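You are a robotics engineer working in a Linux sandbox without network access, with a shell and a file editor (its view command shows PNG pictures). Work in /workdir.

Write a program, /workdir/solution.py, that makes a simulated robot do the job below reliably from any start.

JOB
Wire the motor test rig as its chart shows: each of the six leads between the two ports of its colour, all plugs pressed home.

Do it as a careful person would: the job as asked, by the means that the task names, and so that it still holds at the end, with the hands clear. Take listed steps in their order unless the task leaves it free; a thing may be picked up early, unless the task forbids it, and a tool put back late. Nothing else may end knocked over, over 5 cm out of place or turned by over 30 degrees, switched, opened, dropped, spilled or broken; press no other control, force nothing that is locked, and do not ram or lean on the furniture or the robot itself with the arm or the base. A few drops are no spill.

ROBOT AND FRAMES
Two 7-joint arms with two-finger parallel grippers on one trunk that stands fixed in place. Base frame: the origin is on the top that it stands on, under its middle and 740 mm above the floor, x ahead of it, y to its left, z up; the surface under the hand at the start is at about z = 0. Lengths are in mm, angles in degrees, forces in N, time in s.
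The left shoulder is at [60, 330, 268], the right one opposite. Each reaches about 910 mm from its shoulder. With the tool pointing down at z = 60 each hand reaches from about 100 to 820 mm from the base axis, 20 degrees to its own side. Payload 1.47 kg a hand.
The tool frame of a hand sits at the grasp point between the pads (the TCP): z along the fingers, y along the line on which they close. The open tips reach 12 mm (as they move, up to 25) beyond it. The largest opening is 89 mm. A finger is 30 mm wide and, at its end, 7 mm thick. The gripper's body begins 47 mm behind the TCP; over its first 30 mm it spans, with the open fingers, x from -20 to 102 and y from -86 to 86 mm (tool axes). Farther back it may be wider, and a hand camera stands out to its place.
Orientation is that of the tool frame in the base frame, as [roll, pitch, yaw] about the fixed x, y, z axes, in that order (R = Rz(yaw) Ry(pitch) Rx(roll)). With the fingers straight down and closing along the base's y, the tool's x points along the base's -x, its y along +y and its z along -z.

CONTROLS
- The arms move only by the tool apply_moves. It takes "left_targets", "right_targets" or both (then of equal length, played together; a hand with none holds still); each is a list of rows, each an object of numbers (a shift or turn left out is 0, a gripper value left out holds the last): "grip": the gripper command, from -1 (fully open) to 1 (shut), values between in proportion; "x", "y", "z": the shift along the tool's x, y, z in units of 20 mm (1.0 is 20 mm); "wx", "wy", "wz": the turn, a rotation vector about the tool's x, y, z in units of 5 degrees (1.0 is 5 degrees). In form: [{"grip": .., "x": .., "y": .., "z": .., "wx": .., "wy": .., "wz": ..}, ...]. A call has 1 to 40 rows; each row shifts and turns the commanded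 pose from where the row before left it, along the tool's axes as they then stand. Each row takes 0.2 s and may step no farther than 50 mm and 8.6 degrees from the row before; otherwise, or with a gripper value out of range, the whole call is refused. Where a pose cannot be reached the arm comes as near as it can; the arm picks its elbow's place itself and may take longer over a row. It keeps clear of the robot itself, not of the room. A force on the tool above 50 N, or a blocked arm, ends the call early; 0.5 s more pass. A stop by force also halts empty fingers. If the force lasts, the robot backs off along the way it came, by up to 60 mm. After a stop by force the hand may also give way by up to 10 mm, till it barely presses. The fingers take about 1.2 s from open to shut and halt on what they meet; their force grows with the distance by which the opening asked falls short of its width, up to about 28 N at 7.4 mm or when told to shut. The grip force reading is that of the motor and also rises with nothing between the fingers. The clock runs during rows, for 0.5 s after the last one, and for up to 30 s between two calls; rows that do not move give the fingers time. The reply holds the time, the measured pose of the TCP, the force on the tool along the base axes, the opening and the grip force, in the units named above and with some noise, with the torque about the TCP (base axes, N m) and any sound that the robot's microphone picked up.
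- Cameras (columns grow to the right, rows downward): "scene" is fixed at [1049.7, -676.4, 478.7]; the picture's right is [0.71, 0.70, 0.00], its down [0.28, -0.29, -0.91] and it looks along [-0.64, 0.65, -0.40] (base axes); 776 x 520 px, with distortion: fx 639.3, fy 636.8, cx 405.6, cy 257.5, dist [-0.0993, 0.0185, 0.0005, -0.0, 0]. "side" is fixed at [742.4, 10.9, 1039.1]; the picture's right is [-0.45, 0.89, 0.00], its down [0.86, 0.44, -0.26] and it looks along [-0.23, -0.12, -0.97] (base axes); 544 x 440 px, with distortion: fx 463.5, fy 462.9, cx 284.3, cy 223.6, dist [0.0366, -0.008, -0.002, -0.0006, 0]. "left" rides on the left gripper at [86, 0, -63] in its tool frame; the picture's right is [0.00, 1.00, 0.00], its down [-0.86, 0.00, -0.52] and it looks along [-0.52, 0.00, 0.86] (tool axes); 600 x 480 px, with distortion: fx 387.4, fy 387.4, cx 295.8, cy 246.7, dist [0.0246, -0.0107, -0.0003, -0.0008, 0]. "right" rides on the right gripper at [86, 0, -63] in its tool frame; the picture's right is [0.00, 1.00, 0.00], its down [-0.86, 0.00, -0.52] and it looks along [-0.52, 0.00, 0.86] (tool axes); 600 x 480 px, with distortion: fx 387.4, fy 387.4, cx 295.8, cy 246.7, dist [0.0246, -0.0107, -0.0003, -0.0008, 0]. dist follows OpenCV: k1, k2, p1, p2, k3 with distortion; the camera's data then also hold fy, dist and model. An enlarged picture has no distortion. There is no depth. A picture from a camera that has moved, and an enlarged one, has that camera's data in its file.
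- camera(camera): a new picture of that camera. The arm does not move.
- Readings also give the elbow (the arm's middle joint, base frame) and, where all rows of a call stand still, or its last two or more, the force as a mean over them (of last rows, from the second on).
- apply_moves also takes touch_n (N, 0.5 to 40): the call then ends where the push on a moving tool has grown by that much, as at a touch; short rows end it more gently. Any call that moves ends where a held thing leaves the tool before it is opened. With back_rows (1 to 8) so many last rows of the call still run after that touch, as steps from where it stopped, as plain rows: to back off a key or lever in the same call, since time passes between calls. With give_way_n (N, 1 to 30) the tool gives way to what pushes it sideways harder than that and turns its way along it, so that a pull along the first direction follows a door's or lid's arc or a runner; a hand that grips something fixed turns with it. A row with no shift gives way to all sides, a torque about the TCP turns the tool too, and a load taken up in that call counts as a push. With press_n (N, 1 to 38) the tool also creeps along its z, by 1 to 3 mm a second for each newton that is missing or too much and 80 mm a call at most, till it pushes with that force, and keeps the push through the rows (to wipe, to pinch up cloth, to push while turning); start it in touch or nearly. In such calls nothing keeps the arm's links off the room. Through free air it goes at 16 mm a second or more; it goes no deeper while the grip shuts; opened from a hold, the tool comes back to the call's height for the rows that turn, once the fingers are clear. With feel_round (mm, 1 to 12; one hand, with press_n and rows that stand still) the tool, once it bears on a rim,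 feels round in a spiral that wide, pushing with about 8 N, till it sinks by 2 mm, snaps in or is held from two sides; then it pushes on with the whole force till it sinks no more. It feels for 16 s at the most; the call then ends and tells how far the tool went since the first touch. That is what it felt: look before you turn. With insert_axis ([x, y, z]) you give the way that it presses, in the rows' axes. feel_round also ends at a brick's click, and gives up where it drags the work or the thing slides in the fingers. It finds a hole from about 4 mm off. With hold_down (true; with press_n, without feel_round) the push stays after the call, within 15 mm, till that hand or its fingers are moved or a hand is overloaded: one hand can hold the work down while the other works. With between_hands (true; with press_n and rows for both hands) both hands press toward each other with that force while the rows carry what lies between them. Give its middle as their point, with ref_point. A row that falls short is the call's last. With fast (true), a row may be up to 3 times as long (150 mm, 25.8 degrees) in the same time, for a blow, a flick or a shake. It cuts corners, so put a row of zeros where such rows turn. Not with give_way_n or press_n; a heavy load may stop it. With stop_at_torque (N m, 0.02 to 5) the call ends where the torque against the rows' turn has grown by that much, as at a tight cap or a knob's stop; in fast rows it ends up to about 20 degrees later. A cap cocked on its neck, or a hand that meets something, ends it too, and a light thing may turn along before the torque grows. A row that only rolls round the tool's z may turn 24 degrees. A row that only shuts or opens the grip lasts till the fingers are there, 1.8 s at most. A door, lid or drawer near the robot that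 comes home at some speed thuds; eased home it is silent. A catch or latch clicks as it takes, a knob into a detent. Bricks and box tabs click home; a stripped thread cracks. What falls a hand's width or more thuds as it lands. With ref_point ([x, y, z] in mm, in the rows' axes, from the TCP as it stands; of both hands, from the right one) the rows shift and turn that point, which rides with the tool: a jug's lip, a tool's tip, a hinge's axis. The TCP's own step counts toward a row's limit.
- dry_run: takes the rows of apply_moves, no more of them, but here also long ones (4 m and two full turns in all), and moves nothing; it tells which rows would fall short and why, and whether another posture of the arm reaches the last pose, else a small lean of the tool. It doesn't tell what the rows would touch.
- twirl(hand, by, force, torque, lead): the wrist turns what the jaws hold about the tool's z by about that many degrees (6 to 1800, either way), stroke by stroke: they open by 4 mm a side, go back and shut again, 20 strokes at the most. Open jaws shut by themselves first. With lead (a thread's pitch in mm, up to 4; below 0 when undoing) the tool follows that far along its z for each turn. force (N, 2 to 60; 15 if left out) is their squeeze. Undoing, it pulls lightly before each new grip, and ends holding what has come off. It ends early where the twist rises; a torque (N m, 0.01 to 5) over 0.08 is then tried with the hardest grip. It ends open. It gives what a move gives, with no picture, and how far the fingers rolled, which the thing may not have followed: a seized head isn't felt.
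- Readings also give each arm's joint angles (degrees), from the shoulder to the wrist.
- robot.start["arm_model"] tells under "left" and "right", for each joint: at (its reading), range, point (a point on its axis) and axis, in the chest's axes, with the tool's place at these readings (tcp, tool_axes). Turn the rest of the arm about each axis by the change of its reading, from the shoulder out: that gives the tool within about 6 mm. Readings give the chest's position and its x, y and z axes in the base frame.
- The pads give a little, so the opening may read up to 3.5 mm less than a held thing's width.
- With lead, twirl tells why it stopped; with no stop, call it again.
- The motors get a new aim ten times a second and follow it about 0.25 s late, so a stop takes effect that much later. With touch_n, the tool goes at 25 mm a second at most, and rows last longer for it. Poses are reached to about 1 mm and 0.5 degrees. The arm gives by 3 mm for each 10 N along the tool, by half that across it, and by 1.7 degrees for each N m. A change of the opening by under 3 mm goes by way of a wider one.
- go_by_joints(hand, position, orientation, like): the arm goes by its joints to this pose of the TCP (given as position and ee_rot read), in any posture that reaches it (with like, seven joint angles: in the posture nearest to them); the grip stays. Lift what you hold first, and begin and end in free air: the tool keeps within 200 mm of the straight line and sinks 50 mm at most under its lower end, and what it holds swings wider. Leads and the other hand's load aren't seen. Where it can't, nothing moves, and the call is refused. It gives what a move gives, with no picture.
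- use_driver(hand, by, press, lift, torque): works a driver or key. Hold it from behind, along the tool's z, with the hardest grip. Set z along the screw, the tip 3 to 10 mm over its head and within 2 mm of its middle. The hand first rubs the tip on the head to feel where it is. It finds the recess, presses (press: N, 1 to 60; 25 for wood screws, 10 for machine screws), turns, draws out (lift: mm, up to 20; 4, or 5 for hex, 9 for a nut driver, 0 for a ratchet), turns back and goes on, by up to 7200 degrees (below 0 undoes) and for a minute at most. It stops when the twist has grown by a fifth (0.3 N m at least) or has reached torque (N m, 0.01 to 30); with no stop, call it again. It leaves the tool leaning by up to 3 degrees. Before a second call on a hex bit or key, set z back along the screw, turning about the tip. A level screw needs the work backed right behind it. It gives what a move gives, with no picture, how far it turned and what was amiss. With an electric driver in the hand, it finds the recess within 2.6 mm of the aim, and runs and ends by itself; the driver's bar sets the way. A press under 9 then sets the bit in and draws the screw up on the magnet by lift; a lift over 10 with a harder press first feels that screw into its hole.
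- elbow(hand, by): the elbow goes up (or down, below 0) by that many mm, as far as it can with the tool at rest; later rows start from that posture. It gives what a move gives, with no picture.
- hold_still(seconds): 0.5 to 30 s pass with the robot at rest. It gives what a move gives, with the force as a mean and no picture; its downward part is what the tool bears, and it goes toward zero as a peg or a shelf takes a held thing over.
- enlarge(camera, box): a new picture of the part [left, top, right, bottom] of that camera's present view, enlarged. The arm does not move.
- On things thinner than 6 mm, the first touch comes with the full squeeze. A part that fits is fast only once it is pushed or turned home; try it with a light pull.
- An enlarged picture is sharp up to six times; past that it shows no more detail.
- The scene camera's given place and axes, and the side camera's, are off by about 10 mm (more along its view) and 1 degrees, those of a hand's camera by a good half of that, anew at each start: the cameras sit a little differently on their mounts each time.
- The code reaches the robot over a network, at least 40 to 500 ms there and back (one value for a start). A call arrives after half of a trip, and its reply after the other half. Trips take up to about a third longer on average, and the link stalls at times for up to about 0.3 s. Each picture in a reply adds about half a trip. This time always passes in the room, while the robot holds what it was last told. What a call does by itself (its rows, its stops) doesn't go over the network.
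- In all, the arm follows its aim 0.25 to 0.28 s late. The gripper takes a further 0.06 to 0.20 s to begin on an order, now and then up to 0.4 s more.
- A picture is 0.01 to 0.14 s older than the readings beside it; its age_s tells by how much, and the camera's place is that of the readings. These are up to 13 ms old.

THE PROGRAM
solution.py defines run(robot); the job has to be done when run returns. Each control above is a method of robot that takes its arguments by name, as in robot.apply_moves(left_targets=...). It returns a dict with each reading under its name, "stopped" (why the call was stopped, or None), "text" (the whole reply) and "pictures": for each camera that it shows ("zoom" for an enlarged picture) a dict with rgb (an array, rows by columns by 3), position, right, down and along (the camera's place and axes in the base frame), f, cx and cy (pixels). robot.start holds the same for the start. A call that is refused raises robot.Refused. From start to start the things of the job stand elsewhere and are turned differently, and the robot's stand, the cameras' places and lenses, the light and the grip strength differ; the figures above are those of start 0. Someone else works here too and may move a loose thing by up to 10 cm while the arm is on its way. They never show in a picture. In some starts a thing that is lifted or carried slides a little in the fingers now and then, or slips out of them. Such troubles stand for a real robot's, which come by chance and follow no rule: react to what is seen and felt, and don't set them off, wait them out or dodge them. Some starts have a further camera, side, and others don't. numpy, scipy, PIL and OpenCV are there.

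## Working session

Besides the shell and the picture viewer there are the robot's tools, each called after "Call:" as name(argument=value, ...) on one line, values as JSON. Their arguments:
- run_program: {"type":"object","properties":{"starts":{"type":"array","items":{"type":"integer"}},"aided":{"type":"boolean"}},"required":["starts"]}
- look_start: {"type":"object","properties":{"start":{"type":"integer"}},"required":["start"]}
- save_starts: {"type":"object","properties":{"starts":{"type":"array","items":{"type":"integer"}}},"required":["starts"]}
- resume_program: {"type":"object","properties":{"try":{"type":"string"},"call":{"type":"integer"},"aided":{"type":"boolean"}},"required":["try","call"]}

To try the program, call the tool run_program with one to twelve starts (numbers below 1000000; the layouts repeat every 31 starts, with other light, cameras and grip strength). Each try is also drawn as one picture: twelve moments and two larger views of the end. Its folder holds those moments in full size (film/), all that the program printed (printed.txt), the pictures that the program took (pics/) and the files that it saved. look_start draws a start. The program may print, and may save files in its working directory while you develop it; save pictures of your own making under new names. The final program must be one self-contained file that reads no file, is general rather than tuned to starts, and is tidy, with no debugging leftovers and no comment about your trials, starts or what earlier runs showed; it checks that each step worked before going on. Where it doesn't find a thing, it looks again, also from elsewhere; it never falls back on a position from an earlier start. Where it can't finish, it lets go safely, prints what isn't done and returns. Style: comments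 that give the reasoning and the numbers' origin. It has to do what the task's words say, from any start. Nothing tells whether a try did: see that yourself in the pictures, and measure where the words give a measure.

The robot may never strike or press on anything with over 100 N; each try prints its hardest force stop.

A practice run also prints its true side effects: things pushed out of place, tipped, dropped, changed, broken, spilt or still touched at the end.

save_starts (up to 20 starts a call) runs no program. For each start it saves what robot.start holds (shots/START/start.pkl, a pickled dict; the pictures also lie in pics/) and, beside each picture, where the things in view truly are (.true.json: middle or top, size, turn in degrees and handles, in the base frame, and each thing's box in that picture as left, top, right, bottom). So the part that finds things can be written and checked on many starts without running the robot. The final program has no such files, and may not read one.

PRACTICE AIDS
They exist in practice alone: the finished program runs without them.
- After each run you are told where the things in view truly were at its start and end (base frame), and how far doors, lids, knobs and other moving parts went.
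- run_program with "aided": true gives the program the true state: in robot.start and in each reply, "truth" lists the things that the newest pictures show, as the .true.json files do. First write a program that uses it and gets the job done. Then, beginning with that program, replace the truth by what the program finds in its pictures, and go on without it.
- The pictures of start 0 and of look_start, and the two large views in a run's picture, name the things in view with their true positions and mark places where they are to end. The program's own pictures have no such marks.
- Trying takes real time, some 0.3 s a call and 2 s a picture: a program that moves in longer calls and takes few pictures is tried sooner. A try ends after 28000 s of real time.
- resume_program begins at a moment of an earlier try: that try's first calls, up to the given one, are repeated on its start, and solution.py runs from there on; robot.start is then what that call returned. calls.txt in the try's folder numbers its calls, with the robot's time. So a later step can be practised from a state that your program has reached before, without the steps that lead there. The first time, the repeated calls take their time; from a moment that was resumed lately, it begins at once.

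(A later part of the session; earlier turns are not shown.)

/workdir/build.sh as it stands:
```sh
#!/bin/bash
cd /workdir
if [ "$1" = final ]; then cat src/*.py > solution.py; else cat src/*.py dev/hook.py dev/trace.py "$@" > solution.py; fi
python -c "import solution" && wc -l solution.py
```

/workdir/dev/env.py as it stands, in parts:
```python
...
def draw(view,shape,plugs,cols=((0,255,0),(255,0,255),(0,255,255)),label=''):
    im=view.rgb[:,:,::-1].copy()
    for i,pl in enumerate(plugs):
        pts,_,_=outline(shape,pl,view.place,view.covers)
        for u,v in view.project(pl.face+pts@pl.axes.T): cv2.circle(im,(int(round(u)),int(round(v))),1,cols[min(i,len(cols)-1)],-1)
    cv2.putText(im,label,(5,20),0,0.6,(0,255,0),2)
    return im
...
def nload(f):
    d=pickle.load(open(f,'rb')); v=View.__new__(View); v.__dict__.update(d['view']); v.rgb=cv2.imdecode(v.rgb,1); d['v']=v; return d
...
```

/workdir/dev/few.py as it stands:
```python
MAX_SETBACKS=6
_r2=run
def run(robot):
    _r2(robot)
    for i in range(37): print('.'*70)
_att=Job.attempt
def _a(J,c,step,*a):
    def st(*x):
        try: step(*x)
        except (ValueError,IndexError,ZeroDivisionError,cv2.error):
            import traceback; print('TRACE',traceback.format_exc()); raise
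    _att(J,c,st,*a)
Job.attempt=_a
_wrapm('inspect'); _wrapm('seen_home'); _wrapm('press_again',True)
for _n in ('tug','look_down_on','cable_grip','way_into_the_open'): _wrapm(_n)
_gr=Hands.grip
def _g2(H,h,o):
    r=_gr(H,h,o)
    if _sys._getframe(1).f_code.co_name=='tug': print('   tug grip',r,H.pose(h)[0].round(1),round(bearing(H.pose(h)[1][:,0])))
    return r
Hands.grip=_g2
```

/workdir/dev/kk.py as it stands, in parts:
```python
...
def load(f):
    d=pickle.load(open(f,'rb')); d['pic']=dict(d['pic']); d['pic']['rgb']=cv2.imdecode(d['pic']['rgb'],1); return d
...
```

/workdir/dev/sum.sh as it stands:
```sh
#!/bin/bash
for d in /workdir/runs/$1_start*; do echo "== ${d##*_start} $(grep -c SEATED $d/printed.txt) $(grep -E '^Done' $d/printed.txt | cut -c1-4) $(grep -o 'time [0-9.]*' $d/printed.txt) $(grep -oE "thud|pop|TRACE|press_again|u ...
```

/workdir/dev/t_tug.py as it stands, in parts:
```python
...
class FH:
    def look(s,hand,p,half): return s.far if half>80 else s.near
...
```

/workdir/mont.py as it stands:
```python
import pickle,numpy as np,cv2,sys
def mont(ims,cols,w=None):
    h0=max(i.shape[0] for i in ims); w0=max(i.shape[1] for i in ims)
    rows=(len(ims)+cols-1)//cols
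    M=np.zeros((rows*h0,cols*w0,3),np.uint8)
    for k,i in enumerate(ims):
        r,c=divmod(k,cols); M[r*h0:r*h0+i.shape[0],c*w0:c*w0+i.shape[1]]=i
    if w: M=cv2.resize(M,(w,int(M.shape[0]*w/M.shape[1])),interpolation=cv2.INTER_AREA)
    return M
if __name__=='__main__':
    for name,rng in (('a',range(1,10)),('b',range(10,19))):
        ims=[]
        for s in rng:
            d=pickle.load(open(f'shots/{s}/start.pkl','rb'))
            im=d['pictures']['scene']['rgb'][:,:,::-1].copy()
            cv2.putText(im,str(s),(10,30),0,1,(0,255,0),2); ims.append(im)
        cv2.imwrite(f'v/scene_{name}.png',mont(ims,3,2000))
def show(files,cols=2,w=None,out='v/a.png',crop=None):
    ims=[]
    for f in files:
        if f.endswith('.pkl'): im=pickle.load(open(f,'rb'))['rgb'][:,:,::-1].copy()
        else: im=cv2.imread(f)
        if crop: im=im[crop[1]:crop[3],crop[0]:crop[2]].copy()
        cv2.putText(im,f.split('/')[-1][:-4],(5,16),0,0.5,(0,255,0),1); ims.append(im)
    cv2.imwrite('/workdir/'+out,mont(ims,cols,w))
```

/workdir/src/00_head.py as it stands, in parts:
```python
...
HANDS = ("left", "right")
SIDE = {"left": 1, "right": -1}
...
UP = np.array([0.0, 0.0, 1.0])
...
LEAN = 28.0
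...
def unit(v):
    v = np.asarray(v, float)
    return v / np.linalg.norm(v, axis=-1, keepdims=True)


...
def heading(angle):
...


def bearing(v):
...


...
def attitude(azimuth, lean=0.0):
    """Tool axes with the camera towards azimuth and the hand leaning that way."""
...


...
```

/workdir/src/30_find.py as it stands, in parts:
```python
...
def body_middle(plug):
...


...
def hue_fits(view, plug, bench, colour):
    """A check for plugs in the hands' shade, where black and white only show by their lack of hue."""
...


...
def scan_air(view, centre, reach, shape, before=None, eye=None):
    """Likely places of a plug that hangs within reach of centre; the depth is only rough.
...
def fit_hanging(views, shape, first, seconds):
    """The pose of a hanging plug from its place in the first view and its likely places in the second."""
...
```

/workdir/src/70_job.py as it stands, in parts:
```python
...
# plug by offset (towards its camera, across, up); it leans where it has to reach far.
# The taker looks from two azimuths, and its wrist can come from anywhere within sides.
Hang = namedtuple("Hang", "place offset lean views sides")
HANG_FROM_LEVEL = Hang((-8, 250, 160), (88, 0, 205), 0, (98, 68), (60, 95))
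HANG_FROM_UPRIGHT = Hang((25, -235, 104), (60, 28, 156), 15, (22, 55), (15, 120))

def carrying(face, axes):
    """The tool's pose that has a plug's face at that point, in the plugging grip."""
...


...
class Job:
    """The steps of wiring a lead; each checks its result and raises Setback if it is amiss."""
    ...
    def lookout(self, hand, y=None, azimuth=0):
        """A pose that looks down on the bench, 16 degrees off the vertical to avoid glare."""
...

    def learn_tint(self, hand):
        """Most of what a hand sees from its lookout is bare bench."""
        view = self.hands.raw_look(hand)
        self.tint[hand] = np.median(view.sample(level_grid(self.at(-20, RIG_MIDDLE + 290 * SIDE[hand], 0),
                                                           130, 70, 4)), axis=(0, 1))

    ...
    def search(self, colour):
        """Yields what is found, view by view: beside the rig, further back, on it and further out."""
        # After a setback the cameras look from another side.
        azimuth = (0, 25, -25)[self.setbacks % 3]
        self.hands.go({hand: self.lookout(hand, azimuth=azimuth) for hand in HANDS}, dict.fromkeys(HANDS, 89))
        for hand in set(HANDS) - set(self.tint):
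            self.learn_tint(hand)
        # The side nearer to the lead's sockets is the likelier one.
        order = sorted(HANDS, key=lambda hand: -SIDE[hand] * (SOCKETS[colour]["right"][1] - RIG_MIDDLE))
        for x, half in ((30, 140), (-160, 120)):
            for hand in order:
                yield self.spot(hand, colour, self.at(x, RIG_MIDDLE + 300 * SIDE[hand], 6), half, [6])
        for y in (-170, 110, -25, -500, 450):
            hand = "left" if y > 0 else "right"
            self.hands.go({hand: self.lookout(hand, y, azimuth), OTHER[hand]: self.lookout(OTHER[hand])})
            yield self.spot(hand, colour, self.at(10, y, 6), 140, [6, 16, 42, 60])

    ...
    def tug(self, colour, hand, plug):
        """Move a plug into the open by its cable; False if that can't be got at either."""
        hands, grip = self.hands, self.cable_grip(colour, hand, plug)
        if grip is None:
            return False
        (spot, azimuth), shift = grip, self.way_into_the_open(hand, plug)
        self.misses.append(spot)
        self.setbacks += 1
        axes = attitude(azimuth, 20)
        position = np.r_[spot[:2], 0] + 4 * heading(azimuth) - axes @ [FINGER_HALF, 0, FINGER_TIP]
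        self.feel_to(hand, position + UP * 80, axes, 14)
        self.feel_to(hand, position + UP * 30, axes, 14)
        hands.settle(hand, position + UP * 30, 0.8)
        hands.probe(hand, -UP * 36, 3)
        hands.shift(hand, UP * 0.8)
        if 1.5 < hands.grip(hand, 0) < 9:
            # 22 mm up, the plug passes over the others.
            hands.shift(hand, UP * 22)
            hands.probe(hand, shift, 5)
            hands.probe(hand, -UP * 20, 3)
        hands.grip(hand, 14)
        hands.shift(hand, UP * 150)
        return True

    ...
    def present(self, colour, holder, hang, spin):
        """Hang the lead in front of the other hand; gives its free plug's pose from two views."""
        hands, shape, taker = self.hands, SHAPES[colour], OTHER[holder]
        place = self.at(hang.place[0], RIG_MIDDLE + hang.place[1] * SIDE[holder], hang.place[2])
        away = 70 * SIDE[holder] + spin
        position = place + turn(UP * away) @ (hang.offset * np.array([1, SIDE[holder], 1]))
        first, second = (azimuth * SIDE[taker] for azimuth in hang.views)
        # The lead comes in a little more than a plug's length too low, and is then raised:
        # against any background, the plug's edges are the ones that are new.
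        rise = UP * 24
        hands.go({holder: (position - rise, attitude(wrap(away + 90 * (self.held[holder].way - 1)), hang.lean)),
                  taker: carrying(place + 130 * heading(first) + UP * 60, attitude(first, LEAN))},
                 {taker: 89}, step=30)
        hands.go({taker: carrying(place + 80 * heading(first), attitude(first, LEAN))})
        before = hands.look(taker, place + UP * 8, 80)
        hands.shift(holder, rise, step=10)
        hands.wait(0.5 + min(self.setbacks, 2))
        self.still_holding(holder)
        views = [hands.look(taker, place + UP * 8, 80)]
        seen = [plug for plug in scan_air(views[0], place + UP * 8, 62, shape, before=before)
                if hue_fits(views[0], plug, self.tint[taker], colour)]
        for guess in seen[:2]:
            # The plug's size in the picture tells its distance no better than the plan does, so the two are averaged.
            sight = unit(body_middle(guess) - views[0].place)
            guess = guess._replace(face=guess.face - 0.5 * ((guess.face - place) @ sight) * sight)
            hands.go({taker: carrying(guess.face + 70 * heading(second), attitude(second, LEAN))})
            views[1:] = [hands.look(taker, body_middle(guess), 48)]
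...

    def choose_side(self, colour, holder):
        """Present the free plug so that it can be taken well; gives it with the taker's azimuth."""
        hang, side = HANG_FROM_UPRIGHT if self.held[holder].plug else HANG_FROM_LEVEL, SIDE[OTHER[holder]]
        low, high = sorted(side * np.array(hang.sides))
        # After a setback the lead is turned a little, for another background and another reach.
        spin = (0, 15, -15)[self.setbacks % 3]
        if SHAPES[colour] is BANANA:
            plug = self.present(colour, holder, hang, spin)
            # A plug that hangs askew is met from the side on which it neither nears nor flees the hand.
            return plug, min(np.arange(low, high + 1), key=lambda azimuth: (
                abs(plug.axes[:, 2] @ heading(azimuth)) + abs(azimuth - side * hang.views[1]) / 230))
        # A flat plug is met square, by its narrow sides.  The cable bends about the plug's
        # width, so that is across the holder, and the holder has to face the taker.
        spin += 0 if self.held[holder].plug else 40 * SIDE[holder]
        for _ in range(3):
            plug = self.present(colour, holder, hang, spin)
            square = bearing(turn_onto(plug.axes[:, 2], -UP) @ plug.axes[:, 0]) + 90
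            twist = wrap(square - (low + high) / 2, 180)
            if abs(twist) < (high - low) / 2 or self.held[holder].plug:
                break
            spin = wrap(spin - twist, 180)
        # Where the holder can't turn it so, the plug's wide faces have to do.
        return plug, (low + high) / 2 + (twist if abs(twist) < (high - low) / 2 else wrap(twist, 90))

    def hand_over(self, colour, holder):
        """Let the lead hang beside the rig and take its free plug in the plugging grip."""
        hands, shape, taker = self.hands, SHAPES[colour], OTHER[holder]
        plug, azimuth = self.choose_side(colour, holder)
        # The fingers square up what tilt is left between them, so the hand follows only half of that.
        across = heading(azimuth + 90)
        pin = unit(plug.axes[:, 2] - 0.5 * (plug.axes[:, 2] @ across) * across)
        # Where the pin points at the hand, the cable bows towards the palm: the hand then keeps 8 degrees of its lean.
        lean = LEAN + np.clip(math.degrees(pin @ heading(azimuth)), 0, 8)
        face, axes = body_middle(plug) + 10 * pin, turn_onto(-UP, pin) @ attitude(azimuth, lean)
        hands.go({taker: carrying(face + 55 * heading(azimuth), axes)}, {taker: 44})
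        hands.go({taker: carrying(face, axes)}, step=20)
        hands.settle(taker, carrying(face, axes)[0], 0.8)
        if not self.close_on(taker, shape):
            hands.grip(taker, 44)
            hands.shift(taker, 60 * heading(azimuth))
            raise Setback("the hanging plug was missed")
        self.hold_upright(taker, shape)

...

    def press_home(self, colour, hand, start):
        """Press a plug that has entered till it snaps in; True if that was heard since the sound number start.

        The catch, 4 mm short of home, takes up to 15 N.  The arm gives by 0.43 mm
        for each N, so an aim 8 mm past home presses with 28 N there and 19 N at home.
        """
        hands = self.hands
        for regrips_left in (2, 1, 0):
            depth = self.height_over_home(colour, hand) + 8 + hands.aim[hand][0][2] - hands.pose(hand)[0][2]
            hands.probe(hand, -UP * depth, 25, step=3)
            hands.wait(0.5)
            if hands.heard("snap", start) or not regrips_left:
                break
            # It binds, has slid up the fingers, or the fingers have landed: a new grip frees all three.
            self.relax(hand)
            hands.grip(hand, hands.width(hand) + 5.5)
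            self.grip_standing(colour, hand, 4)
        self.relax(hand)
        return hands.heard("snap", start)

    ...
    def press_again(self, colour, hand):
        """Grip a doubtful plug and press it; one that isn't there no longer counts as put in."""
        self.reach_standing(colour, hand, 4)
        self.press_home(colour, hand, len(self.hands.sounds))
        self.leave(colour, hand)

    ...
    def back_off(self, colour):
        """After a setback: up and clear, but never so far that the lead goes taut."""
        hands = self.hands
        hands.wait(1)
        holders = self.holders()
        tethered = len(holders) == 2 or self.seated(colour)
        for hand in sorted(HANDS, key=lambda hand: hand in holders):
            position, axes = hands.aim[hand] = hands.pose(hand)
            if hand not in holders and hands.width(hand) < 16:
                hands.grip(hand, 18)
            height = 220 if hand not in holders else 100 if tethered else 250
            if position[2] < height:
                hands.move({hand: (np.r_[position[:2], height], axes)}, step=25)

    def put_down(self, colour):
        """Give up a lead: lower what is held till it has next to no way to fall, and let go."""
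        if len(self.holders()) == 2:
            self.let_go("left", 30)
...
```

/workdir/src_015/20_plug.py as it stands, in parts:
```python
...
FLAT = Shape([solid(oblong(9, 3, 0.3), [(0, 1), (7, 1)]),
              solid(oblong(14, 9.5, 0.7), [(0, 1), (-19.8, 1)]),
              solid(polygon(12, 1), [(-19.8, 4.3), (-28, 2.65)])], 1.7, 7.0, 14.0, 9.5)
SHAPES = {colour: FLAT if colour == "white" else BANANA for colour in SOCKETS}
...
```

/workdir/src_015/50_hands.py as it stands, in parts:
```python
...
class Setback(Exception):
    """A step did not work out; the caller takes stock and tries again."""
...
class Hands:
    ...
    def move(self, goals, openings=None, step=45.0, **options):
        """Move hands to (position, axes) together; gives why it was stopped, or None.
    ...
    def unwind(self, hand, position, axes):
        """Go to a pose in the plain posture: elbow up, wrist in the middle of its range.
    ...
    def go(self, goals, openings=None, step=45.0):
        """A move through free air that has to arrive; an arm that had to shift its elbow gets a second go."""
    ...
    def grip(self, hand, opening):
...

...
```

View /workdir/v/a.png

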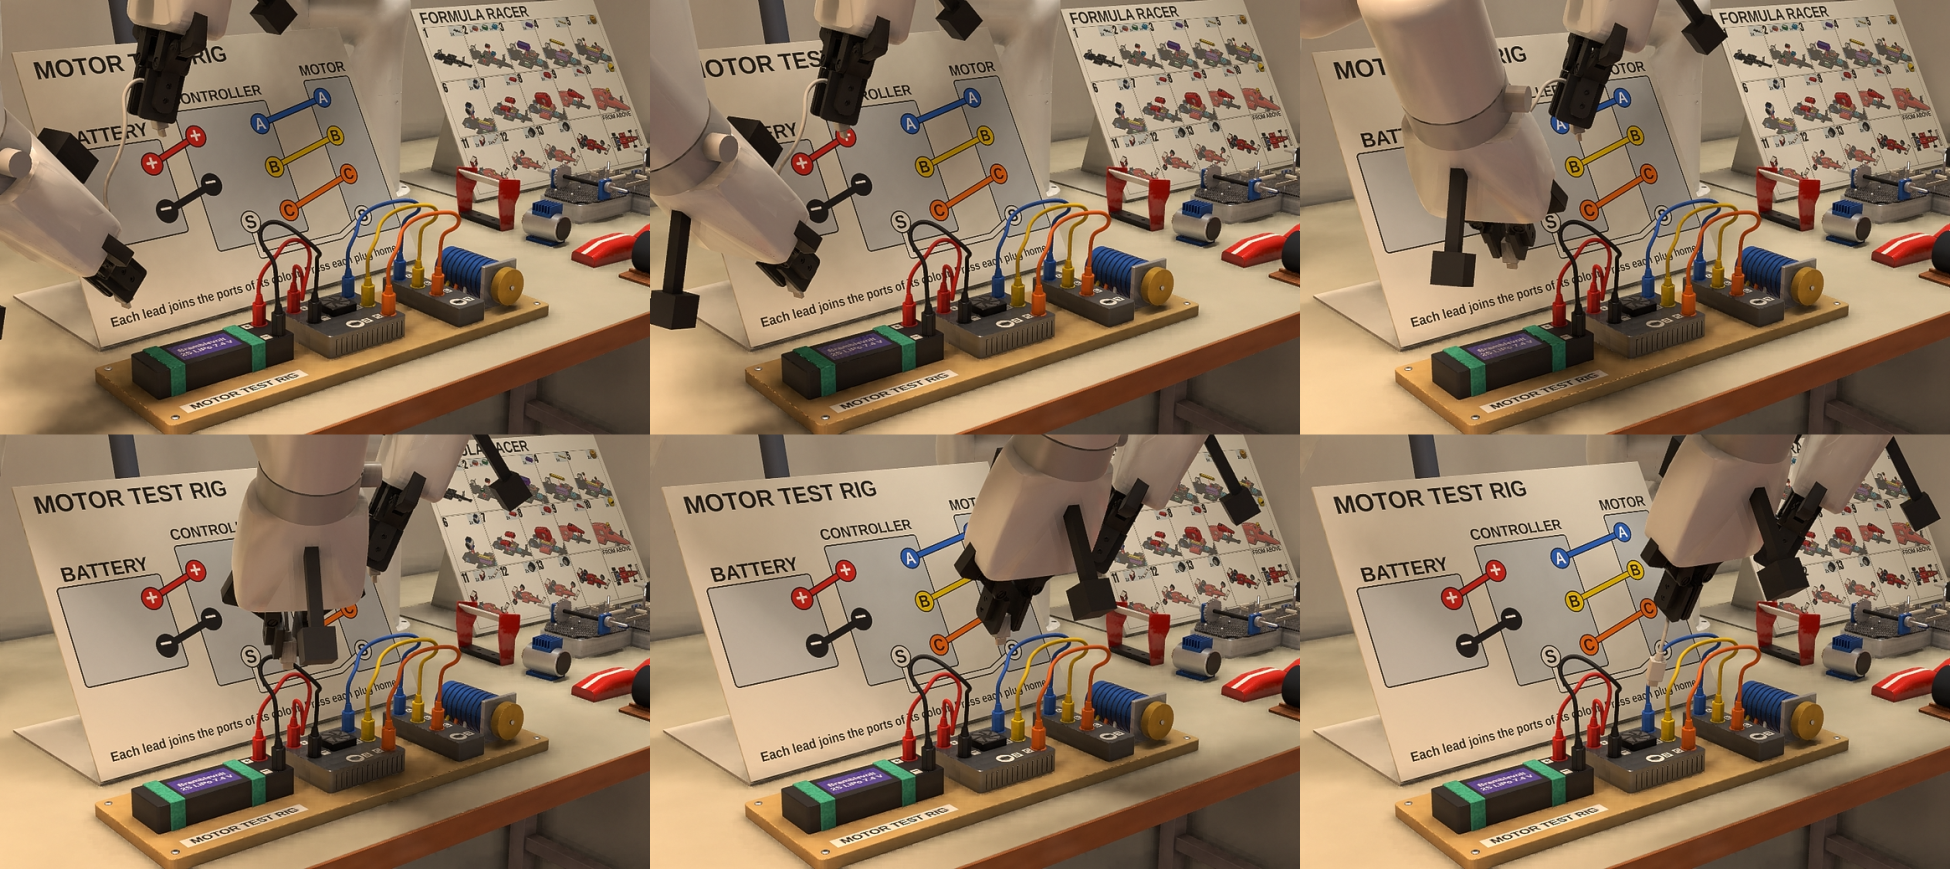

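```bash
cd /workdir && python - <<'EOF'
import re,glob,collections
e=[]
for f in sorted(glob.glob('runs/01[578]_start*/printed.txt')):
    prev=None
    for l in open(f):
        m=re.match(r'>> \d+ \S+ (\w+) (\w+) ?(\w*) .*elb (\d+) (\d+)',l)
        if m:
            if m[1]=='hand_over' and prev=='pick': e.append(int(m[5] if m[3]=='left' else m[4]))
            prev=m[1]
print(sorted(e)[:20],len(e))
EOF
python - <<'EOF'
s=open('/workdir/src/70_job.py').read()
s=s.replace('''        first, second = (azimuth * SIDE[taker] for azimuth in hang.views)
''','''        first, *others = (azimuth * SIDE[taker] for azimuth in hang.views)
''')
a=s.index('        views = [hands.look(taker, place + UP * 8, 80)]')
b=s.index('    def choose_side(')
s=s[:a]+'''        after = hands.look(taker, place + UP * 8, 80)
        for guess in self.in_the_air(colour, taker, after, place + UP * 8, 62, before)[:2]:
            view = after
            for azimuth in others:
                # The plug's size in a picture tells its distance no better than the plan does: the two are averaged.
                sight = unit(body_middle(guess) - view.place)
                guess = guess._replace(face=guess.face - 0.5 * ((guess.face - place) @ sight) * sight)
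                hands.go({taker: carrying(guess.face + 70 * heading(azimuth), attitude(azimuth, LEAN))})
                views = [view, hands.look(taker, body_middle(guess), 48)]
                seconds = scan_air(views[1], body_middle(guess), 40, shape, eye=view.place)
                plug = fit_hanging(views, shape, guess, seconds)
                if plug.score > 0.58:
                    return plug
                # A white plug hardly shows before the chart; the nearer picture may be a better one to start from.
                view = views[1]
                if azimuth != others[-1]:
                    guess = (self.in_the_air(colour, taker, view, body_middle(guess), 25) + [guess])[0]
        raise Setback("the hanging plug was not seen")

    def in_the_air(self, colour, hand, view, centre, reach, before=None):
        return [plug for plug in scan_air(view, centre, reach, SHAPES[colour], before=before)
                if hue_fits(view, plug, self.tint[hand], colour)]

'''+s[b:]
s=s.replace("# The taker looks from two azimuths, and its wrist","# The taker looks from two or three azimuths, and its wrist")
s=s.replace("0, (98, 68), (60, 95))","0, (98, 68, 98), (60, 95))").replace("15, (22, 55), (15, 120))","15, (22, 55, 88), (15, 120))")
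s=s.replace('''        lean = LEAN + np.clip(math.degrees(pin @ heading(azimuth)), 0, 8)
''','''        # Where it points away, the hand follows to a lean of 60 degrees; past that its camera would reach the bench.
        nod = math.degrees(math.asin(pin @ heading(azimuth)))
        lean = min(LEAN + np.clip(nod, 0, 8), 60 + nod)
''')
s=s.replace("        if 1.5 < hands.grip(hand, 0) < 9:\n","        if hands.grip(hand, 0) < 9:\n")
s=s.replace('''    def press_home(self, colour, hand, start):''','''    def press_home(self, colour, hand, start, regrips=2):''')
s=s.replace("        for regrips_left in (2, 1, 0):\n","        for regrips_left in range(regrips, -1, -1):\n")
s=s.replace("self.press_home(colour, hand, len(self.hands.sounds))","self.press_home(colour, hand, len(self.hands.sounds), regrips=0)")
s=s.replace('''        self.hands.go({hand: self.lookout(hand, azimuth=azimuth) for hand in HANDS}, dict.fromkeys(HANDS, 89))
''','''        self.hands.go({hand: self.lookout(hand, azimuth=azimuth) for hand in HANDS}, dict.fromkeys(HANDS, 89))
        for hand in HANDS:
            self.raise_elbow(hand)
''')
s=s.replace('''    def learn_tint(self, hand):''','''    def raise_elbow(self, hand):
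        """An empty hand whose elbow stays low at the lookout (560 mm is usual) has its arm wound up: unwind it."""
        hands, (position, axes) = self.hands, self.lookout(hand)
        if hands.reading[hand + "_elbow"][2] < 470:
            hands.move({hand: (position, axes)})
        if hands.reading[hand + "_elbow"][2] < 470:
            hands.move({hand: (position + UP * 130, axes)})
            hands.unwind(hand, position + UP * 130, axes)
            hands.go({hand: (position, axes)})

    def learn_tint(self, hand):''')
s=s.replace('''                hands.move({hand: (np.r_[position[:2], height], axes)}, step=25)

''','''                hands.move({hand: (np.r_[position[:2], height], axes)}, step=25)
        for hand in set(HANDS) - set(holders):
            self.raise_elbow(hand)

''')
open('/workdir/src/70_job.py','w').write(s)
EOF
cat > dev/t_unseen2.py <<'EOF'
exec(open('dev/env.py').read())
o=pickle.load(open('v/unseen.pkl','rb')); ims=[]
for fs in o:
    ds=[nload(f) for f in fs]; tk=ds[1]['hand']; d=ds[2]; v=d['v']
    p,R=d['pose'][tk]; face=p+R@(np.array([8,0,25.3])+np.array([.469,0,.883])*6.8); c=face-70*heading(bearing(R[:,0]))+UP*10
    t=time.time(); seen=scan_air(v,c,25,FLAT)
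    print([round(float(s.score),2) for s in seen],time.time()-t)
    ims.append(draw(v,FLAT,seen[:2]))
cv2.imwrite('v/a.png',mont(ims,5,2000))
EOF
python dev/t_unseen2.py
```

```text
[437, 527, 529, 531, 533, 534, 536, 536, 536, 536, 537, 537, 537, 539, 539, 539, 540, 540, 540, 540] 127
[0.37, 0.34, 0.33, 0.33] 4.124190092086792
[0.45, 0.43, 0.39, 0.38] 3.9008402824401855
[0.38, 0.38, 0.38, 0.37] 3.8191754817962646
[0.46, 0.45, 0.38, 0.36] 3.734776020050049
[0.38, 0.36, 0.35, 0.34] 3.802781820297241
[0.38, 0.35, 0.35, 0.35] 3.802233934402466
[0.42, 0.36, 0.34, 0.34] 4.162001371383667
[0.43, 0.41, 0.4, 0.4] 4.212997674942017
[0.42, 0.39, 0.38, 0.37] 3.8675053119659424
```

View /workdir/v/a.png

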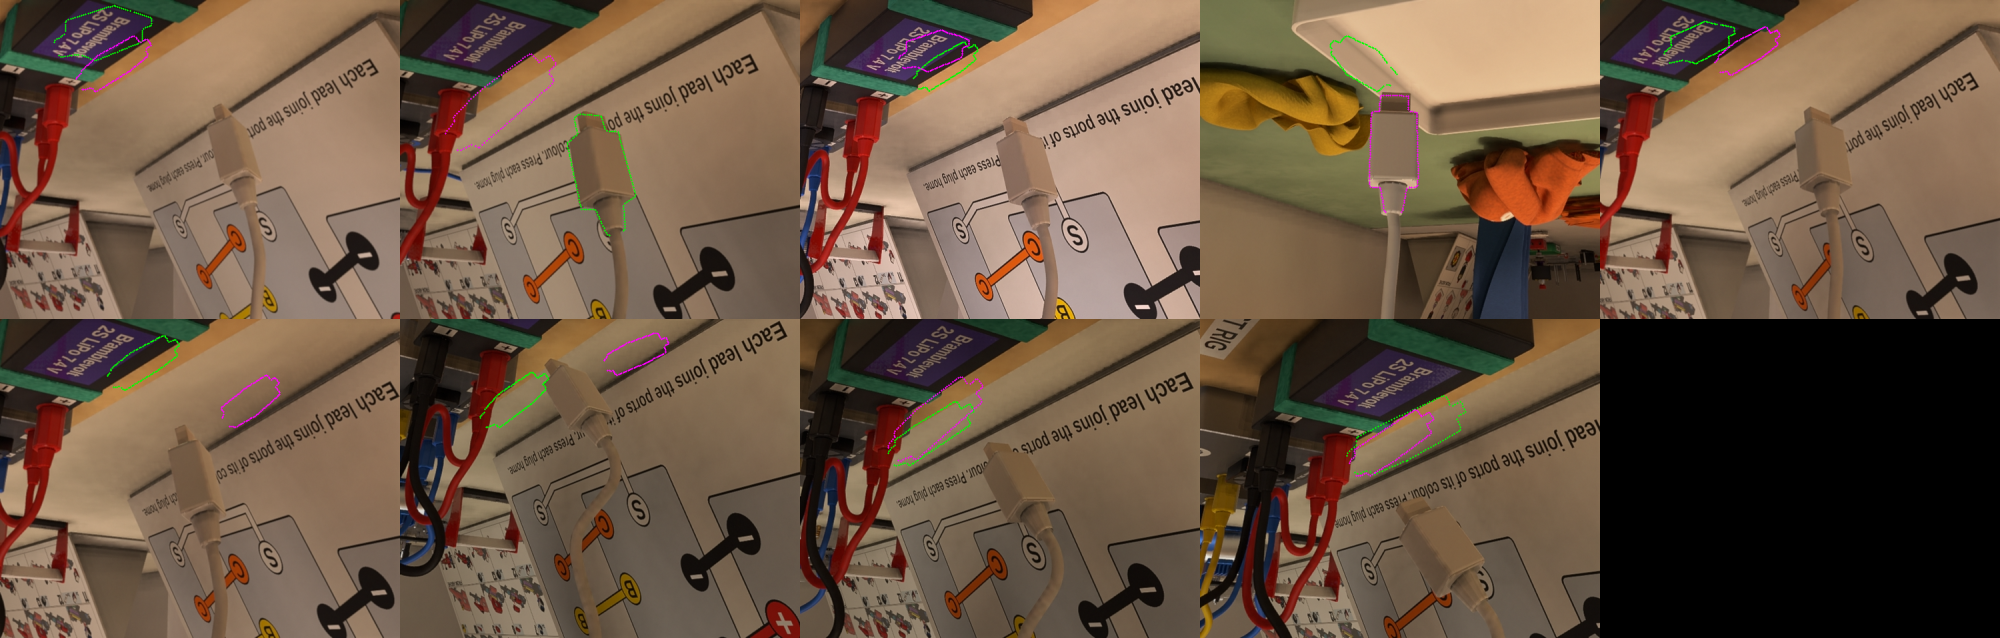

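```bash
cd /workdir && python - <<'EOF'
s=open('/workdir/src/70_job.py').read()
s=s.replace('''        first, *others = (azimuth * SIDE[taker] for azimuth in hang.views)
''','''        # A white plug hardly shows before the white chart, so it is first looked at against the rig.
        first, second = SIDE[taker] * np.array(hang.views[(self.setbacks + (shape is FLAT)) % len(hang.views)])
''')
a=s.index('        after = hands.look(taker, place + UP * 8, 80)')
b=s.index('    def choose_side(')
s=s[:a]+'''        views = [hands.look(taker, place + UP * 8, 80)]
        seen = [plug for plug in scan_air(views[0], place + UP * 8, 62, shape, before=before)
                if hue_fits(views[0], plug, self.tint[taker], colour)]
        for guess in seen[:2]:
            # The plug's size in the picture tells its distance no better than the plan does, so the two are averaged.
            sight = unit(body_middle(guess) - views[0].place)
            guess = guess._replace(face=guess.face - 0.5 * ((guess.face - place) @ sight) * sight)
            hands.go({taker: carrying(guess.face + 70 * heading(second), attitude(second, LEAN))})
            views[1:] = [hands.look(taker, body_middle(guess), 48)]
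            seconds = scan_air(views[1], body_middle(guess), 40, shape, eye=views[0].place)
            plug = fit_hanging(views, shape, guess, seconds)
            if plug.score > 0.58:
                return plug
        raise Setback("the hanging plug was not seen")

'''+s[b:]
s=s.replace("# The taker looks from two or three azimuths, and its wrist can come from anywhere within sides.","# The taker looks from one of the pairs of azimuths in views; it can come from anywhere within sides.")
s=s.replace("0, (98, 68, 98), (60, 95))","0, [(98, 68)], (60, 95))").replace("15, (22, 55, 88), (15, 120))","15, [(22, 55), (95, 62)], (15, 120))")
s=s.replace("side * hang.views[1])","side * hang.views[0][1])")
open('/workdir/src/70_job.py','w').write(s)
EOF
cat > dev/force.py <<'EOF'
# forces rarely used paths: only some leads, white given up once (so it lies in a heap), white rear plug
_ins=Job.inspect; _cnt=[0]
def _i2(J):
    d=_ins(J); _cnt[0]+=1
    return sorted(set(d)|{('white','left'),('red','left')}&J.home) if _cnt[0]==2 else d
Job.inspect=_i2
_pi=Job.plug_in; _given=set()
def _p2(J,c,h):
    if c in ('white','black') and c not in _given:
        _given.add(c); print('   FORCED GIVE UP'); J.setbacks=99; return
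    _pi(J,c,h)
Job.plug_in=_p2
EOF
./build.sh dev/few.py dev/force.py
```

```text
1660 solution.py
```

Call:
run_program(starts=[58,59,60,61])

```text
start 58: the program ran to its end; ended at 1548 s after 971 calls; force stops 0; side effects: none; picture: runs/020_start58/film.png
truly, at the start (base frame, mm): red lead middle [345.0, -287.0, 3.0]; red plug middle [450.0, -252.0, 6.0], turned -72.0 degrees; red plug middle [240.0, -322.0, 6.0], turned 108.0 degrees; black lead middle [424.0, -346.0, 3.0]; black plug middle [534.0, -353.0, 6.0], turned -93.0 degrees; black plug middle [314.0, -340.0, 6.0], turned 87.0 degrees; blue lead middle [388.0, 265.0, 3.0]; blue plug middle [499.0, 269.0, 6.0], turned -88.0 degrees; blue plug middle [278.0, 263.0, 6.0], turned 92.0 degrees; yellow lead middle [411.0, 339.0, 3.0]; yellow plug middle [522.0, 340.0, 6.0], turned -89.0 degrees; yellow plug middle [301.0, 337.0, 6.0], turned 91.0 degrees; orange lead middle [454.0, 288.0, 3.0]; orange plug middle [565.0, 285.0, 6.0], turned -90.0 degrees; orange plug middle [344.0, 285.0, 6.0], turned 90.0 degrees; sensor lead middle [428.0, -235.0, 7.0]
truly, at the end (base frame, mm): red lead middle [467.0, -53.0, 74.0]; red plug middle [463.0, -87.0, 45.0], turned -156.0 degrees; red plug middle [450.0, -39.0, 42.0], turned 16.0 degrees; black lead middle [485.0, -66.0, 91.0]; black plug middle [493.0, -87.0, 45.0], turned -95.0 degrees; black plug middle [482.0, -39.0, 42.0], turned 34.0 degrees; blue lead middle [451.0, 80.0, 95.0]; blue plug middle [436.0, 107.0, 40.0], turned 58.0 degrees; blue plug middle [448.0, 29.0, 42.0], turned 164.0 degrees; yellow lead middle [478.0, 80.0, 95.0]; yellow plug middle [464.0, 107.0, 40.0], turned 59.0 degrees; yellow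 plug middle [478.0, 29.0, 42.0], turned 164.0 degrees; orange lead middle [505.0, 80.0, 93.0]; orange plug middle [492.0, 107.0, 40.0], turned 61.0 degrees; orange plug middle [508.0, 29.0, 42.0], turned 162.0 degrees; sensor lead middle [507.0, -281.0, 16.0]
..............
......................................................................
......................................................................
......................................................................
......................................................................
......................................................................
......................................................................
......................................................................
......................................................................
......................................................................
......................................................................
......................................................................
......................................................................
......................................................................
......................................................................
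......................................................................
......................................................................
......................................................................
......................................................................
......................................................................
......................................................................
......................................................................
......................................................................
......................................................................
......................................................................
......................................................................
......................................................................
......................................................................
......................................................................
......................................................................
......................................................................
......................................................................
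......................................................................
......................................................................
......................................................................
......................................................................

start 59: the program ran to its end; ended at 1422 s after 769 calls; force stops 0; side effects: none; picture: runs/020_start59/film.png
truly, at the start (base frame, mm): red lead middle [307.0, -274.0, 3.0]; red plug middle [418.0, -275.0, 6.0], turned -90.0 degrees; red plug middle [197.0, -274.0, 6.0], turned 90.0 degrees; black lead middle [368.0, -353.0, 3.0]; black plug middle [478.0, -353.0, 6.0], turned -90.0 degrees; black plug middle [257.0, -353.0, 6.0], turned 90.0 degrees; blue lead middle [360.0, 256.0, 3.0]; blue plug middle [470.0, 243.0, 6.0], turned -97.0 degrees; blue plug middle [250.0, 269.0, 6.0], turned 83.0 degrees; yellow lead middle [279.0, 315.0, 3.0]; yellow plug middle [386.0, 343.0, 6.0], turned -76.0 degrees; yellow plug middle [172.0, 288.0, 6.0], turned 104.0 degrees; orange lead middle [401.0, 315.0, 3.0]; orange plug middle [511.0, 308.0, 6.0], turned -94.0 degrees; orange plug middle [291.0, 322.0, 6.0], turned 86.0 degrees; sensor lead middle [403.0, -293.0, 3.0]
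truly, at the end (base frame, mm): red lead middle [413.0, -58.0, 69.0]; red plug middle [413.0, -87.0, 45.0], turned -163.0 degrees; red plug middle [400.0, -39.0, 42.0], turned 14.0 degrees; black lead middle [445.0, -64.0, 91.0]; black plug middle [443.0, -87.0, 45.0], turned -155.0 degrees; black plug middle [432.0, -39.0, 42.0], turned 33.0 degrees; blue lead middle [401.0, 79.0, 95.0]; blue plug middle [386.0, 107.0, 40.0], turned 59.0 degrees; blue plug middle [398.0, 29.0, 42.0], turned 164.0 degrees; yellow lead middle [429.0, 81.0, 95.0]; yellow plug middle [414.0, 107.0, 40.0], turned 60.0 degrees; yellow plug middle [428.0, 29.0, 42.0], turned 164.0 degrees; orange lead middle [465.0, 85.0, 61.0]; orange plug middle [442.0, 107.0, 40.0], turned 60.0 degrees; orange plug middle [458.0, 29.0, 42.0], turned 164.0 degrees; sensor lead middle [456.0, 45.0, 76.0]
..............
......................................................................
......................................................................
......................................................................
......................................................................
......................................................................
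......................................................................
......................................................................
......................................................................
......................................................................
......................................................................
......................................................................
......................................................................
......................................................................
......................................................................
......................................................................
......................................................................
......................................................................
......................................................................
......................................................................
......................................................................
......................................................................
......................................................................
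......................................................................
......................................................................
......................................................................
......................................................................
......................................................................
......................................................................
......................................................................
......................................................................
......................................................................
......................................................................
......................................................................
......................................................................
......................................................................

start 60: the program ran to its end; ended at 1509 s after 1005 calls; force stops 0; side effects: none; picture: runs/020_start60/film.png
truly, at the start (base frame, mm): red lead middle [365.0, -318.0, 3.0]; red plug middle [475.0, -326.0, 6.0], turned -94.0 degrees; red plug middle [255.0, -310.0, 6.0], turned 86.0 degrees; black lead middle [375.0, -394.0, 3.0]; black plug middle [485.0, -397.0, 6.0], turned -92.0 degrees; black plug middle [264.0, -389.0, 6.0], turned 88.0 degrees; blue lead middle [378.0, 204.0, 3.0]; blue plug middle [489.0, 205.0, 6.0], turned -90.0 degrees; blue plug middle [268.0, 204.0, 6.0], turned 90.0 degrees; yellow lead middle [295.0, 269.0, 4.0]; yellow plug middle [396.0, 315.0, 6.0], turned -65.0 degrees; yellow plug middle [193.0, 225.0, 6.0], turned 113.0 degrees; orange lead middle [403.0, 285.0, 3.0]; orange plug middle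 [511.0, 264.0, 6.0], turned -101.0 degrees; orange plug middle [294.0, 307.0, 6.0], turned 79.0 degrees; sensor lead middle [432.0, -363.0, 3.0]
truly, at the end (base frame, mm): red lead middle [466.0, -108.0, 73.0]; red plug middle [463.0, -137.0, 45.0], turned -171.0 degrees; red plug middle [450.0, -89.0, 42.0], turned 15.0 degrees; black lead middle [501.0, -103.0, 98.0]; black plug middle [493.0, -137.0, 45.0], turned 163.0 degrees; black plug middle [482.0, -89.0, 42.0], turned 21.0 degrees; blue lead middle [451.0, 29.0, 96.0]; blue plug middle [436.0, 57.0, 40.0], turned 53.0 degrees; blue plug middle [448.0, -21.0, 42.0], turned 164.0 degrees; yellow lead middle [479.0, 30.0, 96.0]; yellow plug middle [464.0, 57.0, 40.0], turned 54.0 degrees; yellow plug middle [478.0, -21.0, 42.0], turned 164.0 degrees; orange lead middle [507.0, 32.0, 93.0]; orange plug middle [492.0, 57.0, 40.0], turned 62.0 degrees; orange plug middle [508.0, -21.0, 42.0], turned 163.0 degrees; sensor lead middle [514.0, -329.0, 12.0]
..............
......................................................................
......................................................................
......................................................................
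......................................................................
......................................................................
......................................................................
......................................................................
......................................................................
......................................................................
......................................................................
......................................................................
......................................................................
......................................................................
......................................................................
......................................................................
......................................................................
......................................................................
......................................................................
......................................................................
......................................................................
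......................................................................
......................................................................
......................................................................
......................................................................
......................................................................
......................................................................
......................................................................
......................................................................
......................................................................
......................................................................
......................................................................
......................................................................
......................................................................
......................................................................
......................................................................

start 61: the program ran to its end; ended at 1518 s after 1065 calls; force stops 0; side effects: none; picture: runs/020_start61/film.png
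truly, at the start (base frame, mm): red lead middle [376.0, -306.0, 3.0]; red plug middle [486.0, -294.0, 6.0], turned -84.0 degrees; red plug middle [266.0, -317.0, 6.0], turned 96.0 degrees; black lead middle [282.0, -395.0, 3.0]; black plug middle [392.0, -402.0, 6.0], turned -93.0 degrees; black plug middle [171.0, -389.0, 6.0], turned 87.0 degrees; blue lead middle [425.0, 190.0, 3.0]; blue plug middle [535.0, 180.0, 6.0], turned -95.0 degrees; blue plug middle [315.0, 200.0, 6.0], turned 85.0 degrees; yellow lead middle [449.0, 302.0, 3.0]; yellow plug middle [559.0, 295.0, 6.0], turned -93.0 degrees; yellow plug middle [339.0, 308.0, 6.0], turned 87.0 degrees; orange lead middle [364.0, 246.0, 3.0]; orange plug middle [473.0, 264.0, 6.0], turned -81.0 degrees; orange plug middle [255.0, 227.0, 6.0], turned 99.0 degrees; sensor lead middle [420.0, -362.0, 3.0]
truly, at the end (base frame, mm): red lead middle [463.0, -108.0, 76.0]; red plug middle [463.0, -137.0, 45.0], turned -149.0 degrees; red plug middle [450.0, -89.0, 42.0], turned 27.0 degrees; black lead middle [478.0, -126.0, 90.0]; black plug middle [493.0, -137.0, 45.0], turned -64.0 degrees; black plug middle [482.0, -89.0, 42.0], turned -4.0 degrees; blue lead middle [449.0, 26.0, 98.0]; blue plug middle [436.0, 57.0, 40.0], turned 32.0 degrees; blue plug middle [448.0, -21.0, 42.0], turned 169.0 degrees; yellow lead middle [479.0, 30.0, 95.0]; yellow plug middle [464.0, 57.0, 40.0], turned 59.0 degrees; yellow plug middle [478.0, -21.0, 42.0], turned 164.0 degrees; orange lead middle [507.0, 32.0, 92.0]; orange plug middle [492.0, 57.0, 40.0], turned 58.0 degrees; orange plug middle [508.0, -21.0, 42.0], turned 164.0 degrees; sensor lead middle [464.0, -306.0, 11.0]
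..............
......................................................................
......................................................................
......................................................................
......................................................................
......................................................................
......................................................................
......................................................................
......................................................................
......................................................................
......................................................................
......................................................................
......................................................................
......................................................................
......................................................................
......................................................................
......................................................................
......................................................................
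......................................................................
......................................................................
......................................................................
......................................................................
......................................................................
......................................................................
......................................................................
......................................................................
......................................................................
......................................................................
......................................................................
......................................................................
......................................................................
......................................................................
......................................................................
......................................................................
......................................................................
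......................................................................
```

```bash
cd /workdir && ls && bash dev/sum.sh 020
```

```text
build.sh
dev
mont.py
pics
runs
shots
solution.py
src
src_011
src_013
src_015
start0
v
== 58 11  time 1547.8  1 grip_standing 1 press_again 
      6 white lead: the hanging plug was not seen
      2 white lead: the plug is not where it seemed to be
      1 white lead: the lead was not found
      1 white lead: the plug is not where it seemed to be
      1 white lead: the fingers did not close on the plug
      1 white lead: the lead was not found
== 59 15 Done time 1421.1  4 grip_standing 1 pop 2 press_again 1 thud 1 unplug 
      1 white lead: the fingers did not close on the plug
      1 white lead: the hanging plug was not seen
      1 white lead: the standing plug was missed
      1 white lead: the hanging plug was not seen
== 60 11  time 1508.4  1 grip_standing 1 press_again 1 thud 
      2 white lead: the plug is not where it seemed to be
      1 white lead: a pose was out of reach
      3 white lead: the hanging plug was not seen
      2 white lead: the plug is not where it seemed to be
      1 white lead: the fingers did not close on the plug
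      1 white lead: the plug is not where it seemed to be
      1 white lead: the lead was not found
      1 white lead: the fingers did not close on the plug
== 61 11  time 1518.0  1 grip_standing 1 press_again 1 thud 
      1 white lead: the hanging plug was not seen
      1 white lead: the fingers did not close on the plug
      8 white lead: the plug is not where it seemed to be
      1 white lead: the fingers did not close on the plug
      2 white lead: the plug is not where it seemed to be
```

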